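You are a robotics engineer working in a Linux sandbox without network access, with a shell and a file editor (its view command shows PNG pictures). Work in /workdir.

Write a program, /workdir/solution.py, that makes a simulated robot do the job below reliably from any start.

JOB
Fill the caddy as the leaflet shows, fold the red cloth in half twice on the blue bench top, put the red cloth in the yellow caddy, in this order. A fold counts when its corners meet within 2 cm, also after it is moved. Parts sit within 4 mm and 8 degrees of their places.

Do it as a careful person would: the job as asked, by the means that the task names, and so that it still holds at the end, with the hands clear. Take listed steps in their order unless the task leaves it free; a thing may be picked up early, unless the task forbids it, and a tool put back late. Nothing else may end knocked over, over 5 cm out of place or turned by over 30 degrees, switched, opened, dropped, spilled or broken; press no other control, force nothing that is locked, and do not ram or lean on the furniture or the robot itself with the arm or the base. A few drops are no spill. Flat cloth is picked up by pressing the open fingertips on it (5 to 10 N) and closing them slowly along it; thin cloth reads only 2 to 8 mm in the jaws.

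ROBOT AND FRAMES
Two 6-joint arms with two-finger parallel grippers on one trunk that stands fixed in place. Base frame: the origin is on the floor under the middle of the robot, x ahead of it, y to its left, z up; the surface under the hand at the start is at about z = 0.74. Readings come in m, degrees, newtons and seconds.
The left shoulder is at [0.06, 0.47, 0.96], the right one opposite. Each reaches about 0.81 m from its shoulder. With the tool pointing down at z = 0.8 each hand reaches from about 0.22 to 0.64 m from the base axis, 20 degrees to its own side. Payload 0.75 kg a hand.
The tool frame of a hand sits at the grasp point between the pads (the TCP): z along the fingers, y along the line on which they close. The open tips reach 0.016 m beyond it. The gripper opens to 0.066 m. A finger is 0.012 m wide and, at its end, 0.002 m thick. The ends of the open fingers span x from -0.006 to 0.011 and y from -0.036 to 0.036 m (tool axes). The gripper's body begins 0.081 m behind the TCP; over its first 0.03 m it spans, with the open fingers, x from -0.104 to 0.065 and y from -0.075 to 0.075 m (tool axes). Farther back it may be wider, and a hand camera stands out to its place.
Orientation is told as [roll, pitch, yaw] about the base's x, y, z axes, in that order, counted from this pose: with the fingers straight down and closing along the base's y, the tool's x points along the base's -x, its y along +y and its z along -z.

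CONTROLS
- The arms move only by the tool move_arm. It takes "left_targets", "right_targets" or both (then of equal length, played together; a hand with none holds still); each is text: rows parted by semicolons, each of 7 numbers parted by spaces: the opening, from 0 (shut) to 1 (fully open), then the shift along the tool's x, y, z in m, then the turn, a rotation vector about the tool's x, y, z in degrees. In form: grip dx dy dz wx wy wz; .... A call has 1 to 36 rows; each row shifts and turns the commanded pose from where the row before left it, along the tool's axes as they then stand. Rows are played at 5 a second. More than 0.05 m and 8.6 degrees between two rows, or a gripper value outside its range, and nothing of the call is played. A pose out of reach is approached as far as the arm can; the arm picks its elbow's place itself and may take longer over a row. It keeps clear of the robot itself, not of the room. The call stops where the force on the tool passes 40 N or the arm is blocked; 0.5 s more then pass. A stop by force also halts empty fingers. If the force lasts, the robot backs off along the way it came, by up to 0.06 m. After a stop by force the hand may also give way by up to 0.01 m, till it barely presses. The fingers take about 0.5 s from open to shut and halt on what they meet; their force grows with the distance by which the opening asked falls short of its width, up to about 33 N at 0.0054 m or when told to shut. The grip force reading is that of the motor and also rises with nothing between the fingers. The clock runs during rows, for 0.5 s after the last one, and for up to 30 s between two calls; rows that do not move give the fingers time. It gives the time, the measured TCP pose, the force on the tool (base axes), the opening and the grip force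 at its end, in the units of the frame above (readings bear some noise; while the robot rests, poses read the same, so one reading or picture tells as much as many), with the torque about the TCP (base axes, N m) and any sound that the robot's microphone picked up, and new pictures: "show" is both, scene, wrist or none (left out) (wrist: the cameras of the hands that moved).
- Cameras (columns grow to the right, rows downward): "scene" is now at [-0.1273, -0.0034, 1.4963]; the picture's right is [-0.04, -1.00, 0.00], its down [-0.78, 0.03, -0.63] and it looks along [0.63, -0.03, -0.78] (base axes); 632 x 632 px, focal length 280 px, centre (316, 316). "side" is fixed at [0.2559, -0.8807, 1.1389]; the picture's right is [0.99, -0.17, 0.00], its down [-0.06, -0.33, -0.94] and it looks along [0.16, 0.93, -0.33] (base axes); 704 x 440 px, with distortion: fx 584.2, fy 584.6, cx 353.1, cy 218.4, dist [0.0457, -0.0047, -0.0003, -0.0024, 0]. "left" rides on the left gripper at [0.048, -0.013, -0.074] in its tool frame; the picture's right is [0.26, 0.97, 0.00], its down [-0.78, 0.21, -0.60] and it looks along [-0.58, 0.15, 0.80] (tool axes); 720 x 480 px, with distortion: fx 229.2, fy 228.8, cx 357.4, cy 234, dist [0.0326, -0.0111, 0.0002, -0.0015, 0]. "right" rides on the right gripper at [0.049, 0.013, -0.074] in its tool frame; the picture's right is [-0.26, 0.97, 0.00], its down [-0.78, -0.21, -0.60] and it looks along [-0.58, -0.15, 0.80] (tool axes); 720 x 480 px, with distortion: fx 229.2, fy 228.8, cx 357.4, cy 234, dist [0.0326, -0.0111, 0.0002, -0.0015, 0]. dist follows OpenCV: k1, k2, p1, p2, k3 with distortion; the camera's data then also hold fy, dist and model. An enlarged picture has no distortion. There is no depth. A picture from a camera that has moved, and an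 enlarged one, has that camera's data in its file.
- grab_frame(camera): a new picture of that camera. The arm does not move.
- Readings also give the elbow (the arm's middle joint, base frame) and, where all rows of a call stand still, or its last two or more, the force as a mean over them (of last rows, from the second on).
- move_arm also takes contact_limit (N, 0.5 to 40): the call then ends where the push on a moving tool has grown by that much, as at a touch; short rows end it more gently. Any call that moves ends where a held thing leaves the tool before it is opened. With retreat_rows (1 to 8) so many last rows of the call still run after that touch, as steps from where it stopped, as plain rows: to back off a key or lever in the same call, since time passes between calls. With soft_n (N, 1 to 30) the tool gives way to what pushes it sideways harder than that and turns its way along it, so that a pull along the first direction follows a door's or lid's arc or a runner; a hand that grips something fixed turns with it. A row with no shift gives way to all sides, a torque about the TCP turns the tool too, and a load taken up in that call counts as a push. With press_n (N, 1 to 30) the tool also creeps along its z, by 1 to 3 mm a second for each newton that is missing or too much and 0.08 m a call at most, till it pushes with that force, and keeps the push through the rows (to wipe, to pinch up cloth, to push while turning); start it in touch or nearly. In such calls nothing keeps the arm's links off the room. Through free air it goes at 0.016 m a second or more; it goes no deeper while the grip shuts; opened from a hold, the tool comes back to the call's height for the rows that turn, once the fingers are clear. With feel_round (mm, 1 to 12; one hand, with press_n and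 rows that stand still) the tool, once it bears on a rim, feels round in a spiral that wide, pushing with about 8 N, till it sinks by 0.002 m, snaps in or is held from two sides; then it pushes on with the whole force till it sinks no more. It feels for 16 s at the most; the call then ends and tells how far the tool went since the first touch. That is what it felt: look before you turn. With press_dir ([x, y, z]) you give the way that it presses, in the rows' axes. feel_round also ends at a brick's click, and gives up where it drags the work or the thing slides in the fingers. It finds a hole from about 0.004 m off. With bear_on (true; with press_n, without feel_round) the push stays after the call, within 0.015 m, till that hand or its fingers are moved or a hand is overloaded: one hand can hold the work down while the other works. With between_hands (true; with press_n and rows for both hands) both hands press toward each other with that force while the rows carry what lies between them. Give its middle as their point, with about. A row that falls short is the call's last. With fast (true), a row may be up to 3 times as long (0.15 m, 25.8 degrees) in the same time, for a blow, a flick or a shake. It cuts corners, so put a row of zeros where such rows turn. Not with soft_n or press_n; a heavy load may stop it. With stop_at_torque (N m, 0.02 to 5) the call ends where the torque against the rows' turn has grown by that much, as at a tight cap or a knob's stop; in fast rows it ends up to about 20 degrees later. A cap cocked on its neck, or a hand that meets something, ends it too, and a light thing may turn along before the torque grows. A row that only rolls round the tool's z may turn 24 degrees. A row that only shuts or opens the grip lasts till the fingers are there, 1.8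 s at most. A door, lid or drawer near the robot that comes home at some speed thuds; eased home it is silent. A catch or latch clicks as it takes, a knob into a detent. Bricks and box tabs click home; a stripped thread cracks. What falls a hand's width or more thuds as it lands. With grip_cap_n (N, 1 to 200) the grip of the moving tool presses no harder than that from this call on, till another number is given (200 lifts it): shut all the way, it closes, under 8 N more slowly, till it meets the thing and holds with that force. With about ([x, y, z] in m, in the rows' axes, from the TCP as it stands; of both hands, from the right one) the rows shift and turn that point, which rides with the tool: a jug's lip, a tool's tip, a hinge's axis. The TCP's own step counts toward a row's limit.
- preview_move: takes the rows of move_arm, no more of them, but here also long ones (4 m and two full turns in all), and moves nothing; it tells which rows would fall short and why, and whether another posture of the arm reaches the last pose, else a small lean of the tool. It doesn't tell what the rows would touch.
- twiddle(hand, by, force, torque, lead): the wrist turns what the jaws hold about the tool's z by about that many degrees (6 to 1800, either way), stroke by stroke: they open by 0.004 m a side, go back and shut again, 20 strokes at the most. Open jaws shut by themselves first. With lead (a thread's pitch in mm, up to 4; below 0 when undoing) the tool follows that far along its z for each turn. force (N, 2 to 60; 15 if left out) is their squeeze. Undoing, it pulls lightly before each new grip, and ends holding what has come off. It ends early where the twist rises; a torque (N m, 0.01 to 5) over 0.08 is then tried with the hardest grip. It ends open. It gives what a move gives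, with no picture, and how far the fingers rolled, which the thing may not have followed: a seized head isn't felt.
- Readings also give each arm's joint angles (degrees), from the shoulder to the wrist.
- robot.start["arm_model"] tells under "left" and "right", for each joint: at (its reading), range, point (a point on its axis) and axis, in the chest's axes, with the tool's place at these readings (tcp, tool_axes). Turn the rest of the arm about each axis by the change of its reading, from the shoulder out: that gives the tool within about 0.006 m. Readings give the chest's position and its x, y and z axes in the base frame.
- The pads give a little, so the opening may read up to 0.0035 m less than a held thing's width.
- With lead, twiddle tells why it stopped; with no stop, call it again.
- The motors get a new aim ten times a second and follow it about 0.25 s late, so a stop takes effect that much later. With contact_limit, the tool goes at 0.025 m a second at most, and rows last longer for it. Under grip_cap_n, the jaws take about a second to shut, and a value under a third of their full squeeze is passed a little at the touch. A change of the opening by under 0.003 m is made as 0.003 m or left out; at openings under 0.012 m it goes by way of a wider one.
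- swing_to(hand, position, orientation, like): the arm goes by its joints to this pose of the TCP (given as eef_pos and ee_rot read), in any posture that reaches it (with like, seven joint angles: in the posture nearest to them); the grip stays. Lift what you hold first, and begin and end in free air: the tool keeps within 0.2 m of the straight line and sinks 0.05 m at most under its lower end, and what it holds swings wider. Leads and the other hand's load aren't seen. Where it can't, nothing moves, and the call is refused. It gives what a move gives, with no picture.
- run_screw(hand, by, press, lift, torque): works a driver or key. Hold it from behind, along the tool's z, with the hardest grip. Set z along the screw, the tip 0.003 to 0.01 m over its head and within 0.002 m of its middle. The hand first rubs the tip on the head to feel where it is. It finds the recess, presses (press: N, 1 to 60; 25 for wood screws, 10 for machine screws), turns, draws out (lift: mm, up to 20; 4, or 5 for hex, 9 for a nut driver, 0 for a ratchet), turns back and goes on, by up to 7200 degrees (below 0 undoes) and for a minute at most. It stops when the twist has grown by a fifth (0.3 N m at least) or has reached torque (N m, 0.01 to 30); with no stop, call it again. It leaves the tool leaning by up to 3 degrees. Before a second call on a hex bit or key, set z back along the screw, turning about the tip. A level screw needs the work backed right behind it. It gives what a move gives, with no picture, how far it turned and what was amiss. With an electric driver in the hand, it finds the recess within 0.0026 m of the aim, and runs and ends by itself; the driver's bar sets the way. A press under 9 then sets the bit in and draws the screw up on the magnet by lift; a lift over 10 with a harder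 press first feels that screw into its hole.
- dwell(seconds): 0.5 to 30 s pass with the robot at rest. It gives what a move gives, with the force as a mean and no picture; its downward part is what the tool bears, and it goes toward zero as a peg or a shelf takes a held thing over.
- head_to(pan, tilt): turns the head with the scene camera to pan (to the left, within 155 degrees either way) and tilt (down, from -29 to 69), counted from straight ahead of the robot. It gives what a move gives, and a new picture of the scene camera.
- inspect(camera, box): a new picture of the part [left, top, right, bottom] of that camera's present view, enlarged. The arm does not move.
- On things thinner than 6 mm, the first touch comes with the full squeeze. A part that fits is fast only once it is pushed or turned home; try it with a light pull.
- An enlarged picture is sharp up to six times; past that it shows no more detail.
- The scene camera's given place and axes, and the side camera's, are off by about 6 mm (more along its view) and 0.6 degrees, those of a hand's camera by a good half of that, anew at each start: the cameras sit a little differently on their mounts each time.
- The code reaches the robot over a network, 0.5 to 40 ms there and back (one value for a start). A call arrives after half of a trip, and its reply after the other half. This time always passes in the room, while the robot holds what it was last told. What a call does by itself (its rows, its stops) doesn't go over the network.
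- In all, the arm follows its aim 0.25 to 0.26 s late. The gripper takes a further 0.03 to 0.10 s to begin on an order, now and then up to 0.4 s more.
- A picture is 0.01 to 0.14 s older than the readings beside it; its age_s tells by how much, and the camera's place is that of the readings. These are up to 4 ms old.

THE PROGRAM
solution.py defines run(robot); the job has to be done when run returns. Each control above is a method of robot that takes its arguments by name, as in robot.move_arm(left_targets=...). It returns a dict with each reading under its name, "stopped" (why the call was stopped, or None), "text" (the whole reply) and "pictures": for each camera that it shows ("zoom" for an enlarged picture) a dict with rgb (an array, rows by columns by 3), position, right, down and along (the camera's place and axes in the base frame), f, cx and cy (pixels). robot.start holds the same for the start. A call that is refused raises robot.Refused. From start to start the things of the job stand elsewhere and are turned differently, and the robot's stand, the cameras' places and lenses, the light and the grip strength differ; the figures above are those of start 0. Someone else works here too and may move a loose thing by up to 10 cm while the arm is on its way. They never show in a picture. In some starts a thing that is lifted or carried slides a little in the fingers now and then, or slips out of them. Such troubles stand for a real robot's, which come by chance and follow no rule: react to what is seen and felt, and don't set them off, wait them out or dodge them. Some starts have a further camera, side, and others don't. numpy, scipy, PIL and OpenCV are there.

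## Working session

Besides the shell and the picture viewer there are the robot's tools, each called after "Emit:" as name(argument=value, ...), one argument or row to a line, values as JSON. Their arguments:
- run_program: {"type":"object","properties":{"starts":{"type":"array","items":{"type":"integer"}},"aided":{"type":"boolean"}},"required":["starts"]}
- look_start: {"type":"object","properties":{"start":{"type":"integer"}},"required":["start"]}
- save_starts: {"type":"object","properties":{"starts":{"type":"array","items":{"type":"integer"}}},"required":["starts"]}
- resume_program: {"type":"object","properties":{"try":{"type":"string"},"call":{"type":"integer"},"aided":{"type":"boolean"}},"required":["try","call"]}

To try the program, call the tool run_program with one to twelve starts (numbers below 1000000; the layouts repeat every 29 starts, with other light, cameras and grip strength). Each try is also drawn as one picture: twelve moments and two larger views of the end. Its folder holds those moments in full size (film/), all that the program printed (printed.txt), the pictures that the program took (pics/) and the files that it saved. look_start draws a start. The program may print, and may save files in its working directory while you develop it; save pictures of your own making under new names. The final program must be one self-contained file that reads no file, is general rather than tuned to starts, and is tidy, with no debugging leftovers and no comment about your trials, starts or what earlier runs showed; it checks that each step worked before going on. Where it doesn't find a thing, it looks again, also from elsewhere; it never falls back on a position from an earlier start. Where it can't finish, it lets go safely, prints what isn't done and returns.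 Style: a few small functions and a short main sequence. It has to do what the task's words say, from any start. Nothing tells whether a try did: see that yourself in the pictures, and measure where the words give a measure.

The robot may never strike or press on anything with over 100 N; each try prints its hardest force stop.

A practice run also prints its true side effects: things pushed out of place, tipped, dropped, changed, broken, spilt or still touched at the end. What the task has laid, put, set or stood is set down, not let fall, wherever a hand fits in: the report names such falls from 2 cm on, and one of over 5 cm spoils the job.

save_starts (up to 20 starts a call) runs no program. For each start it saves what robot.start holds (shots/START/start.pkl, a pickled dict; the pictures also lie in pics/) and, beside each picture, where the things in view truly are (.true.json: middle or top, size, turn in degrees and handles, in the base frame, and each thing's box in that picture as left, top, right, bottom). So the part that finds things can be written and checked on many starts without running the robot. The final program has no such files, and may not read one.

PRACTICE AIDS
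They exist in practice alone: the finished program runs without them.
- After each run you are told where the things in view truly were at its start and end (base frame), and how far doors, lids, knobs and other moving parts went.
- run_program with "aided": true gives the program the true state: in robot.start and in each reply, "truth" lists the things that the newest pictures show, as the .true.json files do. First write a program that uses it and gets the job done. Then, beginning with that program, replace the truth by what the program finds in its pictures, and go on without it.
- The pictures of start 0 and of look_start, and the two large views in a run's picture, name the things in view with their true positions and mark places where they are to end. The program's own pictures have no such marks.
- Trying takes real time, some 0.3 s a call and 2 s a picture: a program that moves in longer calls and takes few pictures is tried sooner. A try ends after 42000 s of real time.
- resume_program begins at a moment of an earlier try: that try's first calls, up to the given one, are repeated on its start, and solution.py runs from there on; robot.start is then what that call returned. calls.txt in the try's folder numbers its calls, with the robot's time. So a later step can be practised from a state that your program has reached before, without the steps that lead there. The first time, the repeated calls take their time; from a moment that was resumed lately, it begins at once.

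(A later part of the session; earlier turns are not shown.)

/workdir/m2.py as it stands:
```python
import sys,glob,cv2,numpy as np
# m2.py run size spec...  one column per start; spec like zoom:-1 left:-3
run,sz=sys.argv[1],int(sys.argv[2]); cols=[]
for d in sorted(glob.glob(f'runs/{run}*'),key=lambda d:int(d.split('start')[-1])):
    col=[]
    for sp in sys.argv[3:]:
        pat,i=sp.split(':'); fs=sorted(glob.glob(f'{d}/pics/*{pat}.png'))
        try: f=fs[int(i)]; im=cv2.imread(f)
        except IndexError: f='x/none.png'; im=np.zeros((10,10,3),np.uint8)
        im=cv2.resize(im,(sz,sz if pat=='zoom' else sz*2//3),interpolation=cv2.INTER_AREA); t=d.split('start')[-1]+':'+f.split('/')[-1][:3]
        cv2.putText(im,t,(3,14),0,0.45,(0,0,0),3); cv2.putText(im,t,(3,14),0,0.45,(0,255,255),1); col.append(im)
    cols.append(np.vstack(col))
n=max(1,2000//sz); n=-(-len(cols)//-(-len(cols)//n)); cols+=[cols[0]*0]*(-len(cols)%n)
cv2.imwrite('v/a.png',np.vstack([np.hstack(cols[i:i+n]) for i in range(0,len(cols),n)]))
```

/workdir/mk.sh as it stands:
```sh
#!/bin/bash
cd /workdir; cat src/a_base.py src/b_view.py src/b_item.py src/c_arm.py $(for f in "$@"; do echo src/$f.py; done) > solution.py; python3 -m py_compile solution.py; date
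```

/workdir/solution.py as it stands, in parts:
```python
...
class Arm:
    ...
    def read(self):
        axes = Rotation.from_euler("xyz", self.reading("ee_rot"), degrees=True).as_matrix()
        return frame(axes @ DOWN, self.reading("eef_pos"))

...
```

```bash
cd /workdir && ls && cat src/d_fill.py
```

```text
__pycache__
c1.sh
c2.sh
cal.py
cal2.py
cal3.py
cal4.py
cands.pkl
cg.py
ed.py
f1.py
final_122.py
gg.py
gr.sh
held.pkl
heldseq.pkl
hp.py
k1.py
k2.py
lay.py
lg.sh
lg2.sh
lib.py
ly.py
m2.py
m3.py
m4.py
m5.py
m6.py
m7.py
mk.sh
mkf.sh
mont.py
mp.py
p1.py
p2.py
p3.py
p4.py
p5.py
p6.py
p7.py
p8.py
pics
pk.py
q
qt.py
queue.txt
rq.py
runs
sf.py
shots
sm.py
solution.py
src
src_110
src_116
src_121
src_130
src_136
src_137
src_old
st.py
st1.py
st10.py
st2.py
st3.py
st4.py
st5.py
st6.py
st7.py
st8.py
st9.py
start0
strip.py
surveys.pkl
t1.py
t10.py
t11.py
t12.py
t13.py
t14.py
t15.py
t16.py
t17.py
t18.py
t19.py
t2.py
t20.py
t21.py
t22.py
t23.py
t24.py
t25.py
t26.py
t27.py
t28.py
t29.py
t3.py
t30.py
t31.py
t32.py
t33.py
t34.py
t4.py
t40.py
t5.py
t50.py
t51.py
t52.pkl
t52.py
t53.py
t54.py
t55.py
t56.py
t57.py
t6.py
t60.py
t61.py
t62.py
t63.py
t64.py
t65.py
t66.py
t67.py
t68.py
t69.py
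t7.py
t70.py
t71.py
t72.py
t73.py
t74.py
t8.py
t80.py
t81.py
t81_0.pkl
t81_1.pkl
t82.py
t83.py
t83_0.pkl
t83_1.pkl
t84.py
t85.py
t86.py
t9.py
takes.pkl
tr.py
v
ws.py
# ---------------------------------------------------------------- filling the caddy

CARRY = 0.135                       # how far a part is lifted to pass over the others
BODY = list(itertools.product(np.linspace(-0.11, 0.07, 13), np.linspace(-0.08, 0.08, 12), [-0.081]))   # the gripper's underside


def corners_round(part, pose, margin):
    reach = part.radius + margin
    return apply(pose, list(itertools.product((-reach, reach), (-reach, reach), (-0.01, part.height + 0.005))))


def seat(caddy, part):
    """A part's pose in its hole."""
    return caddy @ frame(origin=(*HOLES[part.name][:2], FLOOR))


def grasp(part, foot, yaw, tilt):
    return tool_pose(foot + UP * part.grip, yaw, tilt)


def placing(goal, grip, yaw):
    """The tool's pose, at about that yaw, that puts a part on the goal; grip is the tool's pose in the part's frame."""
    return goal @ frame(turn(UP * (yaw + np.pi / 2 - heading((goal @ grip)[:, 1])))) @ grip


def approach(arm, hand):
    """Two poses on the way to a grip: high over the parts, and just behind it."""
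    hover = hand @ frame(origin=(0, 0, -0.055))
    return arm.raised(hover, max(0.06, BENCH + 0.2 - hover[2, 3])), hover


def work_area(cell):
    y = cell.caddy[1, 3]
    return np.array(list(itertools.product((0.2, 0.7), (y - 0.36, y + 0.5), (BENCH, BENCH + 0.12))))


def overview(cell):
    """A scene picture of the work area; if the caddy has been moved, it is found anew."""
    cell.clear()
    if abs(cell.reply["head pan, tilt"][0]) > 5:
        cell.turn_head(0)
    view, corners = cell.scene(work_area(cell)), caddy_corners(cell.caddy)
    eye, _, met = fit_caddy(view, cell.caddy, (0.003, 0.005))
    keep('over',view,cell.right,PARTS[0],T=dict(TRUTH),G=getattr(cell,'G',None)) #DEV
    print('over',met.sum(),np.abs(view.pixel(corners, eye) - view.pixel(corners)).max().round(1)) #DEV
    if met.sum() < 80 or np.abs(view.pixel(corners, eye) - view.pixel(corners)).max() > 3:
        survey(cell)
        view = cell.scene(work_area(cell))
    return view


def lookouts(cell, view):
    """Pictures to search in, each with its camera: the scene's, then the hands' from above."""
    yield view, cell.scene
    for arm, aside, tilt in ((cell.right, 0, 15), (cell.left, 0.35, 15), (cell.right, 0.05, -10)):
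        y = np.clip(cell.caddy[1, 3] + aside, arm.shoulder[1] - 0.4, arm.shoulder[1] + 0.4)
        arm.swing(arm.raised(tool_pose((0.3, y, 1.1), 0, rad(tilt)), 0))
        yield arm.look(work_area(cell)), arm.look
        arm.park()


def seated(cell, part):
    """Whether a part's cap shows where it belongs, to one of the cameras."""
    goal = seat(cell.caddy, part)
    print('seated',part.name,round(cap_cover(cell.scene(corners_round(part, goal, 0.03)), part, goal),2),err(cell,part,goal)) #DEV
    return any(cap_cover(camera(corners_round(part, goal, 0.03)), part, goal) > 0.3 for _, camera in lookouts(cell, None))


def candidates(cell, scene, part):
    """Poses in which a part seems to stand, or else to lie, each with the share of its edges that were met."""
    for attitudes, spread, leans in ((UPRIGHT, (0.012, 0.012, 0.003), (0.003, 0.06)), (LYING, (0.003, 0.008, 0.008), [0.1])):
        for view, camera in lookouts(cell, scene):
            for guess in find_part(view, part, attitudes):
                close = camera(corners_round(part, guess, 0.03))
                for lean in leans:
                    pose, share = fit_part(close, part, guess, (*spread, lean, lean))
                    keep('cand',close,cell.right,part,fit=pose,guess=guess,G=getattr(cell,'G',None)) #DEV
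                    print('cand',part.name,lean,round(share,2),pose[:3,3],pose[:3,2]) #DEV
                    if share > 0.47 and plausible(close, part, pose):
                        yield settled(close, part, pose), share


def locate(cell, scene, part, tried):
    """A part's pose, or None. Faint candidates, and those tried in vain, count only if no better one turns up."""
    best, merit = None, 0
    for pose, share in candidates(cell, scene, part):
        share -= 0.13 * sum(norm((pose - other)[:3, 3]) < 0.03 and abs(pose - other)[2, 2] < 0.5 for other in tried)
        if share > merit:
            best, merit = pose, share
        if merit > 0.55:
            break
    cell.clear()
    return best


def awkwardness(arm, part, foot, yaw, tilt):
    """How awkward it is to hold a standing part in this way; inf if the arm can't."""
    pose = grasp(part, foot, yaw, tilt)
    swerve, stretch = np.arccos(np.cos(yaw - arm.bearing(foot))), arm.stretch(shifted(pose, UP * 0.04))
    bend = arm.bend(pose)
    if swerve > rad(160) - 2 * tilt * (tilt > rad(20)) or not 0.2 + 0.25 * np.sin(tilt) < stretch <= STRETCH or bend < 0.2:
        return np.inf
    to_eye = unit(((pose @ arm.mount)[:3, 3] - foot)[:2])
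    ways = [(seat(arm.cell.caddy, other)[:3, 3] - foot)[:2] for other in PARTS[:PARTS.index(part)]]
    hidden = any(norm(way) < 0.055 and unit(way) @ to_eye > 0.7 for way in ways)
    strain = 10 * max(0, stretch - 0.555) + 2 * max(0, 0.35 - bend)
    return tilt + swerve * (0.05 + tilt) + strain + hidden


def plan(arm, part, start, goal, tilts):
    """The least awkward way to move a part between two points: the tool's pose in the part's frame and its yaw
    at the goal. None if there is no way."""
    yaws, ways = rad(np.arange(0, 360, 10)), []
    for tilt in rad(tilts):
        costs = np.array([[awkwardness(arm, part, foot, yaw, tilt) for yaw in yaws] for foot in (start, goal)])
        ways.append((costs.min(1).sum(), tilt, *yaws[costs.argmin(1)]))
    cost, tilt, yaw, end_yaw = min(ways)
    return (grasp(part, 0, yaw, tilt), end_yaw) if cost < np.inf else None


def free_spots(cell, view):
    """Points of the bench and of the caddy's bay with nothing near them."""
    tones = colours(view)
    bench = np.array(list(itertools.product(np.arange(0.28, 0.56, 0.02), np.arange(-0.7, 0.3, 0.02), [BENCH])))
    bay = apply(cell.caddy, list(itertools.product((-0.09, -0.06, -0.03), (-0.08, -0.04, 0, 0.04, 0.08), [FLOOR])))
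    round_them = [along(angle) * reach for angle in rad(np.arange(0, 360, 20)) for reach in (0.01, 0.022, 0.034)]
    return np.concatenate([spots[sample(np.float32(tones == colour), view.pixel(spots[:, None] + round_them)).min(1) > 0.5]
                           for spots, colour in ((bench, "bench"), (bay, "yellow"))])


def choose_move(cell, spots, part, foot):
    """Arm, goal, grip and last yaw for a standing part: into the hole if that can be done, else to a better place."""
    goal = seat(cell.caddy, part)
    for arm in (cell.right, cell.left):
        way = plan(arm, part, foot, goal[:3, 3], range(0, 31, 5))
        if way and (arm is cell.right or arm.stretch(placing(goal, *way)) < 0.56):
            return arm, goal, *way
    top = UP * (part.grip + 0.04)
    arm = min(cell.arms, key=lambda arm: arm.least_tilt(foot + top) + (arm is cell.left) * 0.1)

    def by_way_of(spot):
        """The lean that the move to a spot needs, and how awkward it is to set down there and to take up again."""
        tilt, again = max(arm.least_tilt(at + top) for at in (foot, spot)), cell.right.least_tilt(spot + top)
        if tilt + again == np.inf:
            return np.inf, tilt
        return (min(awkwardness(arm, part, spot, arm.bearing(spot) + swerve, tilt) for swerve in (-0.5, 0, 0.5))
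                + 2 * awkwardness(cell.right, part, spot, cell.right.bearing(spot), again)
                + 0.2 * norm(spot - foot) + 5 * max(0, 0.33 - spot[0])), tilt

    costs, tilts = np.reshape([by_way_of(spot) for spot in spots], (-1, 2)).T
    for i in np.argsort(costs)[:np.isfinite(costs).sum()]:
        way = plan(arm, part, foot, spots[i], np.degrees(tilts[i]) + np.arange(0, 7, 2))
        if way:
            return arm, frame(origin=spots[i]), *way
    raise Trouble(f"no arm can move the {part.name}")


def choose_rescue(cell, spots, part, pose, view):
    """The same for a part that has fallen over. Leaning fingers stand it up by its cap;
    where they have no room, it is first taken by its body and laid elsewhere."""
    busy = view.blank(np.float32(~np.isin(colours(view), ("bench", "yellow"))), Cloth(view).outline)
    busy = cv2.blur(view.blank(busy, corners_round(part, pose, 0.005)), (7, 7))
    by_cap = [tip_pose((0.6 * part.cap_radius, 0, part.cap_foot + 0.004), 0, tilt) for tilt in rad([60, 70])]
    by_body = [tip_pose((0.6 * part.radius, 0, 0.6 * part.shoulder), 0, tilt, roll)
               for tilt in rad([90, 70, 110]) for roll in (0, np.pi)]
    places = [frame(turn(UP * yaw), spot) for spot in sorted(spots, key=lambda spot: norm(spot - pose[:3, 3]))
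              for yaw in rad(np.arange(0, 360, 15))]

    def works(arm, hand):
        body = apply(hand, BODY)
        crowded = (sample(busy, view.pixel(body)[None])[0] > 0.5) & (body[:, 2] < BENCH + 0.095)
        return not crowded.any() and all(map(arm.manages, (hand, *approach(arm, hand), arm.raised(hand, CARRY))))

    def beds(arm):
        for place in places:
            near = [place @ frame(LYING[i]) @ frame(origin=(-part.radius, 0, -part.height / 2)) for i in (0, -2, 2)]
            ends = apply(near[0], [UP * 0, UP * part.height])
            if norm(spots[:, None] - ends, axis=2).min(0).max() < 0.027 and all(works(arm, bed @ by_cap[1]) for bed in near):
                yield near[0]

    for grip, arm in itertools.product(by_cap + by_body, (cell.right, cell.left)):
        if works(arm, pose @ grip):
            for goal in places if grip[2, 3] > part.shoulder else beds(arm):
                if works(arm, goal @ grip):
                    return arm, goal, grip, heading((goal @ grip)[:, 1]) - np.pi / 2
    raise Trouble(f"no arm can pick up the fallen {part.name}")


def take(arm, part, pose, grip):
    """Grip a part, with the tool at that pose in its frame, and lift it."""
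    high, hover = approach(arm, pose @ grip)
    width = 2 * (part.cap_radius if grip[2, 3] > part.shoulder else part.radius)
    arm.swing(high)
    arm.grip = width / 0.066 + 0.33
    arm.move(hover)
    view = arm.look(corners_round(part, pose, 0.025))
    seen, share = fit_near(view, part, pose)
    keep('take',view,arm,part,fit=seen,guess=pose) #DEV
    print('take',part.name,arm.side,round(share,2),(gap(pose,seen)*U).round(1)) #DEV
    if share < 0.45:
        raise Trouble(f"the {part.name} is no longer there")
    goal = settled(view, part, seen) @ grip @ frame(origin=(-0.0015, 0, 0))
    arm.move(goal @ frame(origin=(0, 0, -0.012)), step=0.02)
    arm.settle(goal, 0.0025, 3)
    arm.jaws(*np.arange(arm.grip - 0.07, (width - 0.002) / 0.066, -0.055), 0, 0, grip_cap_n=25)
    say(arm,'shut',goal) #DEV
    if not width - 0.005 < arm.reading("finger_gap") < 2 * part.radius + 0.004:
        raise Trouble(f"the fingers missed the {part.name}")
    hand = arm.hand()
    arm.held = inv(hand) @ settled(view, part, seen)
    arm.move(shifted(hand, UP * 0.034), arm.raised(hand, CARRY), step=0.015)


def sight_held(arm, part, sightings, hole=()):
    """Measure how the part lies in the fingers, in a picture that also holds the points round its hole.
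    Reflections and edges behind it can mislead, so of the weighted sightings the one nearest to the others counts."""
    hand, weight = arm.hand(), 1
    view = arm.look([*corners_round(part, hand @ arm.held, 0.02), *hole])
    pose, share = fit_part(view, part, hand @ arm.held, (0.004, 0.004, 0.004, 0.03, 0.03))
    slid, more = fit_part(view, part, hand @ arm.held, (0.008, 0.008, 0.02, 0.25, 0.25))
    print('held',TRUTH.get(N[part.name],{}).get('tilt'),round(share,2),round(more,2),(twist(inv(hand@arm.held)@pose)*U).round(1),(twist(inv(hand@arm.held)@slid)*U).round(1),'foot',(apply(inv(hand),pose[:3,3])*1e3).round(1),'cap',(apply(inv(hand)@pose,UP*part.grip)*1e3).round(1)) #DEV
    if max(share, more) < 0.45:
        raise Trouble(f"the {part.name} isn't seen in the fingers")
    if more > share + 0.12:
        sightings.clear()
        pose = slid
    leaning, clearness = fit_foot(view, part, pose)
    if part.shiny and len(hole) and clearness > 0.15:
        print('  foot',round(clearness,2),((leaning-pose)[:3,3]*1e3).round(1)) #DEV
        pose, weight = leaning, (clearness / 0.085) ** 2
    keep('held',view,arm,part,fit=pose,guess=hand@arm.held) #DEV
    sightings.insert(0, (inv(hand) @ pose, weight))
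    arm.held = min((held for held, _ in sightings),
                   key=lambda held: sum(weight * norm((held - other)[:3, 3]) for other, weight in sightings))
    return view


def sight_hole(arm, part, goal, sightings):
    """Look at the held part over the caddy. Gives its seat as the arm would go to it, if enough of the caddy shows."""
    caddy = arm.cell.caddy
    view = sight_held(arm, part, sightings, corners_round(part, seat(caddy, part), 0.04)[::2] + UP * RIM)
    eye, _, met = fit_caddy(view, caddy)
    print('hole',met.sum(),(gap(view.pose,eye)*U).round(1),((seat(view.pose @ inv(eye) @ caddy, part)-goal)[:3,3]*1e3).round(1)) #DEV
    return seat(view.pose @ inv(eye) @ caddy, part) if met.sum() >= 20 else goal


def hold_over(arm, goal, yaw, height):
    return arm.raised(placing(goal, inv(arm.held), yaw), height)


def lower(arm, goal, mouth):
    """Lower the held part's foot to the goal, or till it meets something; it is brought dead on line
    at the height of the hole's mouth. Gives the height that is left, and the aim at which it barely touched."""
    lagging, foot, light = 0, (arm.hand() @ arm.held)[:3, 3], arm.aim
    for _ in range(40):
        miss, height = goal[:3, 3] - foot, foot[2] - goal[2, 3]
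        if height < 0.001 or lagging > 0.0045:
            break
        inside = height < mouth - 0.005
        off_line = 0 < height - mouth < 0.005 and norm(miss[:2]) > 0.0006 and lagging < 0.002
        drop = min(height, 0.005) if inside else 0 if off_line else 0.002
        due = foot + arm.creep(arm.held[:3, 3], np.r_[miss[:2] * (0 if inside else 0.8), -drop])
        foot, light = (arm.hand() @ arm.held)[:3, 3], arm.aim if lagging < 0.0018 else light
        lagging = max(0, 0.9 * lagging + foot[2] - due[2])
        print('  low',((foot-goal[:3,3])*1e3).round(1),drop,round(lagging*1e3,1),arm.reading('force')) #DEV
    return foot[2] - goal[2, 3], light


def let_go(arm, room):
    """Open by so much and withdraw."""
    H0=arm.hand() #DEV
    arm.jaws(*np.minimum((np.r_[0.003, 0.007, room] + arm.reading("finger_gap")) / 0.066, 1))
    say(arm,'opened',H0) #DEV
    arm.held, hand = None, arm.hand()
    arm.move(arm.raised(hand, 0.035), arm.raised(hand, 0.09), step=0.015)


def feel_in(arm, goal):
    """Feel round for the hole with a part that bears on its rim. Gives the height that is left."""
    arm.cell.call("move_arm", **{f"{arm.side}_targets": "0 0 0 0 0 0 0; 0 0 0 0 0 0 0"},
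                  press_n=5, feel_round=4, press_dir=(-arm.hand()[2, :3]).tolist())
    arm.aim, arm.stopped = arm.read(), True
    return (arm.hand() @ arm.held - goal)[2, 3]


def insert(arm, part, yaw):
    """Put the held part into its hole."""
    goal, mouth = seat(arm.cell.caddy, part), RIM - FLOOR
    arm.carry(hold_over(arm, goal, yaw, CARRY))
    for attempt in range(4):
        sightings = [(arm.held, 1)]
        for height in (0.055, 0.035 - 0.004 * attempt, 0.012):
            arm.move(hold_over(arm, goal, yaw, mouth + height), step=0.015)
            goal = sight_hole(arm, part, goal, sightings)
        left, _ = lower(arm, goal, mouth)
        print('left',part.name,round(left*1e3,1)) #DEV
        if left > 0.012:
            left = feel_in(arm, goal)
            print('felt-in',part.name,round(left*1e3,1)) #DEV
        if left < 0.012:
            return let_go(arm, 0.011)
        arm.move(arm.raised(arm.hand(), 0.03), step=0.01)
    raise Trouble(f"the {part.name} doesn't go into its hole")


def set_down(arm, part, goal, yaw):
    """Set the held part down on the bench."""
    arm.carry(hold_over(arm, goal, yaw, CARRY))
    sightings = [(arm.held, 1)]
    for height in (0.06, 0.03):
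        arm.move(hold_over(arm, goal, yaw, height), step=0.015)
        with contextlib.suppress(Trouble):
            sight_held(arm, part, sightings)
    arm.move(hold_over(arm, goal, yaw, 0.014), step=0.015)
    _, light = lower(arm, frame(origin=(*(arm.hand() @ arm.held)[:2, 3], goal[2, 3] - 0.003 - 0.017 * goal[2, 2])), -1)
    H0=arm.hand() #DEV
    arm.cell.play({arm: [(light, arm.grip)]})
    say(arm,'eased',H0) #DEV
    if TRUTH: arm.cell.scene(corners_round(part,goal,.03)); print('stood',part.name,err(arm.cell,part,goal)) #DEV
    let_go(arm, 0.028)


def recover(arm, part, spots):
    """After a mishap: stand a part that is still held by its cap on a free spot, and withdraw."""
    with contextlib.suppress(Trouble):
        hand = arm.hand()
        if arm.held is None or arm.reading("finger_gap") < 0.008:
            return let_go(arm, 0.015)
        for spot in sorted(spots, key=lambda spot: norm(spot - hand[:3, 3])):
            goal, grip, yaw = frame(origin=spot), inv(arm.held), arm.bearing(spot)
            if grip[2, 3] > part.shoulder and arm.manages(shifted(placing(goal, grip, yaw), UP * 0.03)):
                arm.move(arm.raised(hand, 0.034), arm.raised(hand, 0.08), step=0.015)
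                return set_down(arm, part, goal, yaw)
    withdraw(arm.cell)


def move_on(cell, view, part, pose):
    """Move a part on from a pose. Tells whether it went to its hole."""
    spots = free_spots(cell, view)
    arm, goal, grip, yaw = (choose_move(cell, spots, part, pose[:3, 3]) if pose[2, 2] > 0.5 else
                            choose_rescue(cell, spots, part, pose, view))
    print('plan',arm.side,goal[:3,3],np.degrees([np.arccos(-grip[2,2]),heading((pose@grip)[:,1])-np.pi/2,yaw]).round(),'LYING'*int(pose[2,2]<.5)) #DEV
    direct = np.allclose(goal, seat(cell.caddy, part))
    try:
        take(arm, part, pose, grip)
        insert(arm, part, yaw) if direct else set_down(arm, part, goal, yaw)
    except Trouble:
        recover(arm, part, spots)
        raise
    return direct


def stow(cell, part):
    """Bring a part into its hole, by way of the bench where no one grip reaches both places. Tells whether it is in."""
    view, tried = overview(cell), []
    for _ in range(7):
        pose, direct = locate(cell, view, part, tried), False
        if pose is None:
            break
        print('loc',part.name,pose[:3,3],err(cell,part,pose)) #DEV
        try:
            direct = move_on(cell, view, part, pose)
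        except Trouble as trouble:
            print(f"{trouble}; trying again")
            tried.append(pose)
        view = overview(cell)
        if direct and seated(cell, part):
            return True
        if len(tried) == 4:
            break
    return False


def fill(cell):
    """Stow the four bottles, then the rest. A part that can't be had is tried again once others are out of its way."""
    left = list(PARTS)
    for part in PARTS[:4] + PARTS * 2:
        if part in left and stow(cell, part):
            left.remove(part)
    if left:
        raise Trouble(f"not in its hole: {', '.join(part.name for part in left)}")
```

```bash
cd /workdir && cat src/m2.py && cat mkf.sh strip.py
```

```text
def down(arm,part,goal,yaw,var):
    arm.carry(hold_over(arm, goal, yaw, CARRY))
    sightings = [(arm.held, 1)]
    for height in (0.06, 0.03):
        arm.move(hold_over(arm, goal, yaw, height), step=0.015)
        sight_held(arm, part, sightings)
    arm.move(hold_over(arm, goal, yaw, 0.014), step=0.015)
    z=lambda:(arm.hand()@arm.held-goal)[2,3]
    if var==0:
        _, light = lower(arm, frame(origin=(*(arm.hand() @ arm.held)[:2, 3], goal[2, 3] - 0.02)), -1)
        arm.cell.play({arm: [(light, arm.grip)]})
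    if var==1:
        arm.move(hold_over(arm, goal, yaw, 0.006), step=0.004)
        z0,aim=z(),arm.aim
        for d in np.arange(1,13)*.002:
            arm.cell.play({arm:[(shifted(aim,-UP*d),0)]})
            if z()-(z0-d)>.0035: break
    if var>=2:
        arm.move(hold_over(arm, goal, yaw, 0.006), step=0.004)
        arm.cell.play({arm:[(shifted(arm.aim,-UP*(z()-(.003 if var==3 else 0))*s),0) for s in (.4,.7,1)]})
    def tr():
        arm.look(); t=TRUTH[N[part.name]]; return t['tilt'],np.array(t['centre'])
    z1=z(); t0,c0=tr(); est=np.degrees(np.arccos((arm.hand()@arm.held)[2,2]))
    arm.jaws(*np.minimum((np.r_[0.003, 0.007, .028] + arm.reading("finger_gap")) / 0.066, 1))
    T=[tr() for i in range(4)]
    print('VAR',var,part.name[:2],arm.side[0],'z',round(z1*1e3,1),round(z()*1e3,1),'drop',round((c0-T[-1][1])[2]*1e3),'est',round(est,1),'tilt',t0,'wob',*[t for t,_ in T])
    foot=(arm.hand()@arm.held)[:3,3]; arm.held, hand = None, arm.hand()
    arm.move(arm.raised(hand, 0.035), arm.raised(hand, 0.09), step=0.015)
    return frame(origin=(*foot[:2],goal[2,3]))
@guarded
def run(robot):
    cell,k=begin(robot); part=PARTS[5+k%2]
    view=overview(cell); pose=locate(cell,view,part,[]); spots=free_spots(cell,view)
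    arm,goal,grip,yaw=choose_move(cell,spots,part,pose[:3,3])
    if np.allclose(goal,seat(cell.caddy,part)):
        part=PARTS[6]; pose=locate(cell,view,part,[]); arm,goal,grip,yaw=choose_move(cell,spots,part,pose[:3,3])
    tilt=np.arccos(-grip[2,2]); print('plan',k,arm.side,goal[:3,3],np.degrees([tilt,yaw]))
    for i in range(8):
        take(arm,part,pose,grip)
        pose,grip=down(arm,part,goal,yaw,(i+k)%4),grasp(part,0,yaw,tilt)
#!/bin/bash
/workdir/mk.sh d_fill e_haul f_fold x_dev x_dev2 g_main x_resume
# strip.py: build the final, self-contained solution.py
import re,subprocess
s=''.join(open(f'/workdir/src/{n}.py').read().rstrip('\n')+'\n\n\n' for n in 'a_base b_view b_item c_arm d_fill e_haul f_fold g_main'.split())
s='\n'.join(l for l in s.split('\n') if '#DEV' not in l).rstrip('\n')+'\n'
open('/workdir/solution.py','w').write(s); compile(s,'s','exec')
print(len(s.split('\n')),'lines; longest',max(map(len,s.split('\n'))),'; leftovers',re.findall(r"\b(?:V\[|TRUTH|keep\(|say\(|mm\()",s))
```

```bash
cd /workdir && cp -r src src_143 && ./mkf.sh && python3 -c "compile(open('solution.py').read(),'s','exec')" && cat src/e_haul.py src/g_main.py | grep -v '#DEV'
```

```text
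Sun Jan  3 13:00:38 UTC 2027
# ---------------------------------------------------------------- sliding the caddy

BERTHS = [on_bench(point) for point in ((0.385, -0.125), (0.37, -0.13), (0.35, -0.135))]   # the left hand reaches the bay there
PIVOT = frame(origin=(0.06, 0, 0))  # the filled caddy turns most readily about this point
WALL_GRIPS = np.array([             # in the caddy's frame; none leans over the parts
    tip_pose((x, y, 0.013 + 0.008 * np.sin(tilt)), yaw, tilt)
    for xs, ys, yaws, tilts in [([-0.128], (-0.08, 0, 0.06), (90, -90), (0, 15, 30)),
                                ((-0.085, -0.04), (-0.122, 0.122), [0], (0, 15, 30)),
                                ([-0.04], (-0.122, 0.122), [180], [0]), ([-0.08], (-0.122, 0.122), [180], (0, 15))]
    for x, y, yaw, tilt in itertools.product(xs, ys, rad(yaws), rad(tilts))])


def find_clutter(cell):
    """Points of the bench that something other than the filled caddy covers."""
    view = overview(cell)
    covered = np.float32(colours(view) != "bench")
    own = [caddy_corners(cell.caddy, 0.008), *(corners_round(part, seat(cell.caddy, part), 0.005) for part in PARTS)]
    for points in own:
        view.blank(covered, points)
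    points = np.array(list(itertools.product(np.arange(0.18, 0.76, 0.01), np.arange(-0.8, 0.3, 0.01), [BENCH])))
    return points[sample(cv2.blur(covered, (5, 5)), view.pixel(points)[None])[0] > 0.6]


def swept(route, clutter):
    """How many points of the clutter the caddy meets in these poses."""
    return (np.abs(apply_each(inv(route), clutter[None])[0, ..., :2]) < 0.145).all(-1).any(0).sum()


def routes(start, goal):
    """Ways for the caddy, as poses a short step apart: its pivot goes by a third place, and it turns on the way."""
    (first, last), yaw = ((pose @ PIVOT)[:2, 3] for pose in (start, goal)), heading(start[:, 0])
    spin = heading((inv(start) @ goal)[:, 0])
    places = [first, last, *itertools.product((0.42, 0.46, 0.5), (min(first[1], last[1]) - 0.04, (first[1] + last[1]) / 2))]
    spins = [spin] if abs(spin) < rad(140) else [spin, spin - 2 * np.pi * np.sign(spin)]
    for spin, via, share in itertools.product(spins, places, (0, 0.5, 1)):
        stops, steps = np.array([[*first, yaw], [*via, yaw + spin * share], [*last, yaw + spin]]), []
        for a, b in itertools.pairwise(stops):
            steps += list(np.linspace(a, b, int(np.ceil(norm((b - a) / [0.02, 0.02, rad(7)]))), endpoint=False))
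        yield np.array([on_bench(step, step[2]) @ inv(PIVOT) for step in steps + [stops[-1]]])


def grip_costs(arm, route):
    """For each step of a route and each wall grip: how hard it wrings the fingers; inf where the arm can't follow."""
    hands = route[:, None] @ WALL_GRIPS
    points, wrists = hands[..., :3, 3], hands[..., :3, 3] - WRIST * hands[..., :3, 2]
    stretch, outward = norm(wrists - arm.shoulder, axis=-1), unit((wrists - arm.shoulder)[..., :2])
    lean, spin = ((hands[..., :2, 2] * outward).sum(-1), np.cross(hands[..., :3, 1], UP)[..., :2])
    fine = ((0.22 + 0.5 * lean < stretch) & (stretch < 0.575) & ((spin * outward).sum(-1) > np.cos(rad(150)))
            & (np.minimum(points, (points + wrists) / 2)[..., 0] > 0.29))
    weights = apply_each(route, np.array([[[0.04, 0, 0]]]))[0, :, 0]
    shifts, turns = np.diff(weights, axis=0), np.diff(np.unwrap([heading(pose[:, 0]) for pose in route]))
    lengths = np.hypot(norm(shifts, axis=1), 0.1 * turns)[:, None]
    torques = 0.1 ** 2 * turns[:, None] + np.cross(weights[1:, None] - points[1:], shifts[:, None])[..., 2]
    return np.where(fine[1:] & fine[:-1], lengths * (1 + np.abs(lean[1:]) + (torques / lengths / 0.08) ** 4), np.inf)


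def plan_haul(arm, route, clutter):
    """The cost of a route with its best grips, the first of these, and the part of the route that it serves."""
    totals, lasts = np.zeros(len(WALL_GRIPS)), np.zeros(len(WALL_GRIPS), int)
    for costs in grip_costs(arm, route)[::-1]:
        change = totals > totals.min() + 0.5
        totals, lasts = costs + np.where(change, totals.min() + 0.5, totals), np.where(change, 1, lasts + 1)
    return totals.min() + 0.05 * swept(route, clutter), WALL_GRIPS[totals.argmin()], route[:lasts[totals.argmin()] + 1]


def haul(cell, goals, within):
    """Slide the caddy by its wall to the clearest of some poses, till its corners are about that near their places."""
    arm, clutter = cell.right, find_clutter(cell)
    goal = min(goals, key=lambda goal: swept(goal[None], clutter))
    for slack in np.linspace(0, 0.014, 8):
        if norm(gap(cell.caddy, goal) * np.repeat([1, 0.11], 3)) < within + slack:
            return
        cost, grip, route = min((plan_haul(arm, route, clutter) for route in routes(cell.caddy, goal)), key=lambda plan: plan[0])
        if cost == np.inf:
            break
        try:
            slide_by_wall(arm, route @ grip)
        except Trouble as trouble:
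            print(f"{trouble}; trying again")
        arm.jaws(0.2, 0.3)
        arm.move(arm.raised(arm.hand(), 0.04), arm.raised(arm.hand(), 0.15), step=0.02)
        survey(cell)
    raise Trouble("the caddy doesn't slide to its place")


def slide_by_wall(arm, hands):
    """Pinch the caddy's wall with the first of these poses and go slowly through the others, bearing some weight.
    The caddy lags in its turn, which wrings the fingers apart; the hand makes up for that at the end."""
    arm.swing(arm.raised(hands[0], 0.16))
    arm.jaws(0.3)
    arm.doubt[[12, 13], [12, 13]] += 0.003 ** 2
    arm.sight(fit_caddy, 40, 0.025)
    arm.move(arm.raised(hands[0], 0.04))
    arm.settle(arm.raised(hands[0], 0.025), 0.003)
    arm.move(hands[0], step=0.008)
    arm.jaws(0.22, 0.16, 0.1, 0, 0, grip_cap_n=200)
    wall = arm.reading("finger_gap")
    if not 0.002 < wall < 0.009:
        raise Trouble("the fingers missed the caddy's wall")
    arm.move(*(shifted(blend(a, b, share), UP * 0.004) for a, b in itertools.pairwise(hands) for share in (1 / 3, 2 / 3, 1)))
    lag = np.sign(gap(arm.hand(), hands[-1])[5]) * min((arm.reading("finger_gap") - wall) / 0.014, rad(15))
    if abs(lag) > rad(3):
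        arm.move(*(arm.eased(leaned(shifted(hands[-1], UP * 0.004), UP * lag * share)) for share in np.linspace(0.2, 1, 5)))


# ---------------------------------------------------------------- the job

def withdraw(cell):
    """Let go safely: what a hand holds is lowered first."""
    for arm in cell.arms:
        with contextlib.suppress(Trouble, cell.robot.Refused):
            drop = (arm.tip() if arm.held is None else (arm.hand() @ arm.held)[:3, 3])[2] - BENCH - 0.01
            if arm.grip == 0 and arm.reading("finger_gap") > 0.001 and drop > 0.01:
                arm.move(arm.eased(shifted(arm.hand(), -UP * drop)), contact_limit=15)
        with contextlib.suppress(Trouble, cell.robot.Refused):
            arm.held = None
            arm.jaws(max(arm.grip, 0.7))
            if arm.tip()[2] < BENCH + 0.15:
                rise(arm)


def persist(cell, step, *arguments, till=None):
    """Take a step with the cloth, and anew after a mishap; `till` looks whether it has worked."""
    for _ in range(3):
        try:
            outcome = step(cell, *arguments)
            if till is None:
                return outcome
        except Trouble as trouble:
            print(f"{trouble}; trying again")
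            withdraw(cell)
        if till and till():
            return
    raise Trouble(f"the step '{step.__name__.replace('_', ' ')}' doesn't work")


def halved(cell, size, side):
    """Whether the cloth, which had that depth and width, is now half as long on one side."""
    cloth = see_cloth(cell)
    seen = np.array([cloth.depth, cloth.width])
    if np.abs(seen - size / (1 + np.eye(2)[side])).max() < 0.035:
        return True
    if np.abs(seen - size).max() < 0.045:
        return False
    raise Trouble("the cloth is out of shape")


def in_bay(cell):
    """Whether the cloth lies in the caddy's bay."""
    cloth = see_cloth(cell)
    return norm((apply(inv(cell.caddy), cloth.middle) - BAY)[:2]) < 0.07


def fold(cell):
    flat = see_cloth(cell)
    size = np.array([flat.depth, flat.width])
    persist(cell, first_fold, flat.depth, till=lambda: halved(cell, size, 0))
    persist(cell, second_fold, persist(cell, Brink, END_GRIP), till=lambda: halved(cell, size / (2, 1), 1))


def put_away(cell):
    """Slide the caddy within the left hand's reach, lay the cloth in it, and slide it back."""
    overview(cell)
    home = cell.caddy
    haul(cell, BERTHS, 0.018)
    try:
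        cell.left.doubt[range(12, 15), range(12, 15)] += 0.008 ** 2
        calibrate(cell.left)
        errors = cell.left.errors
        persist(cell, turn_cloth)
        persist(cell, lay_in, persist(cell, Brink, CORNER_GRIP), errors, till=lambda: in_bay(cell))
    finally:
        withdraw(cell)
        haul(cell, [home], 0.026)


def check(cell):
    """Look it all over; a part that has left its hole is put back."""
    missing = [part.name for part in PARTS if not (seated(cell, part) or stow(cell, part))] + ["cloth"] * (not in_bay(cell))
    if missing:
        raise Trouble(f"not seen in the caddy: {', '.join(missing)}")


def run(robot):
    cell = Cell(robot)
    todo = {"fill the caddy": fill, "fold the cloth": fold, "put the cloth in the caddy": put_away, "check it all": check}
    try:
        survey(cell)
        for arm in cell.arms:
            calibrate(arm)
            arm.park()
        for name, step in list(todo.items()):
            step(cell)
            del todo[name]
        print("The job is done.")
    except Exception as trouble:
        withdraw(cell)
        print(f"Stopped, because {trouble}. Not done: {', '.join(todo)}.")
```

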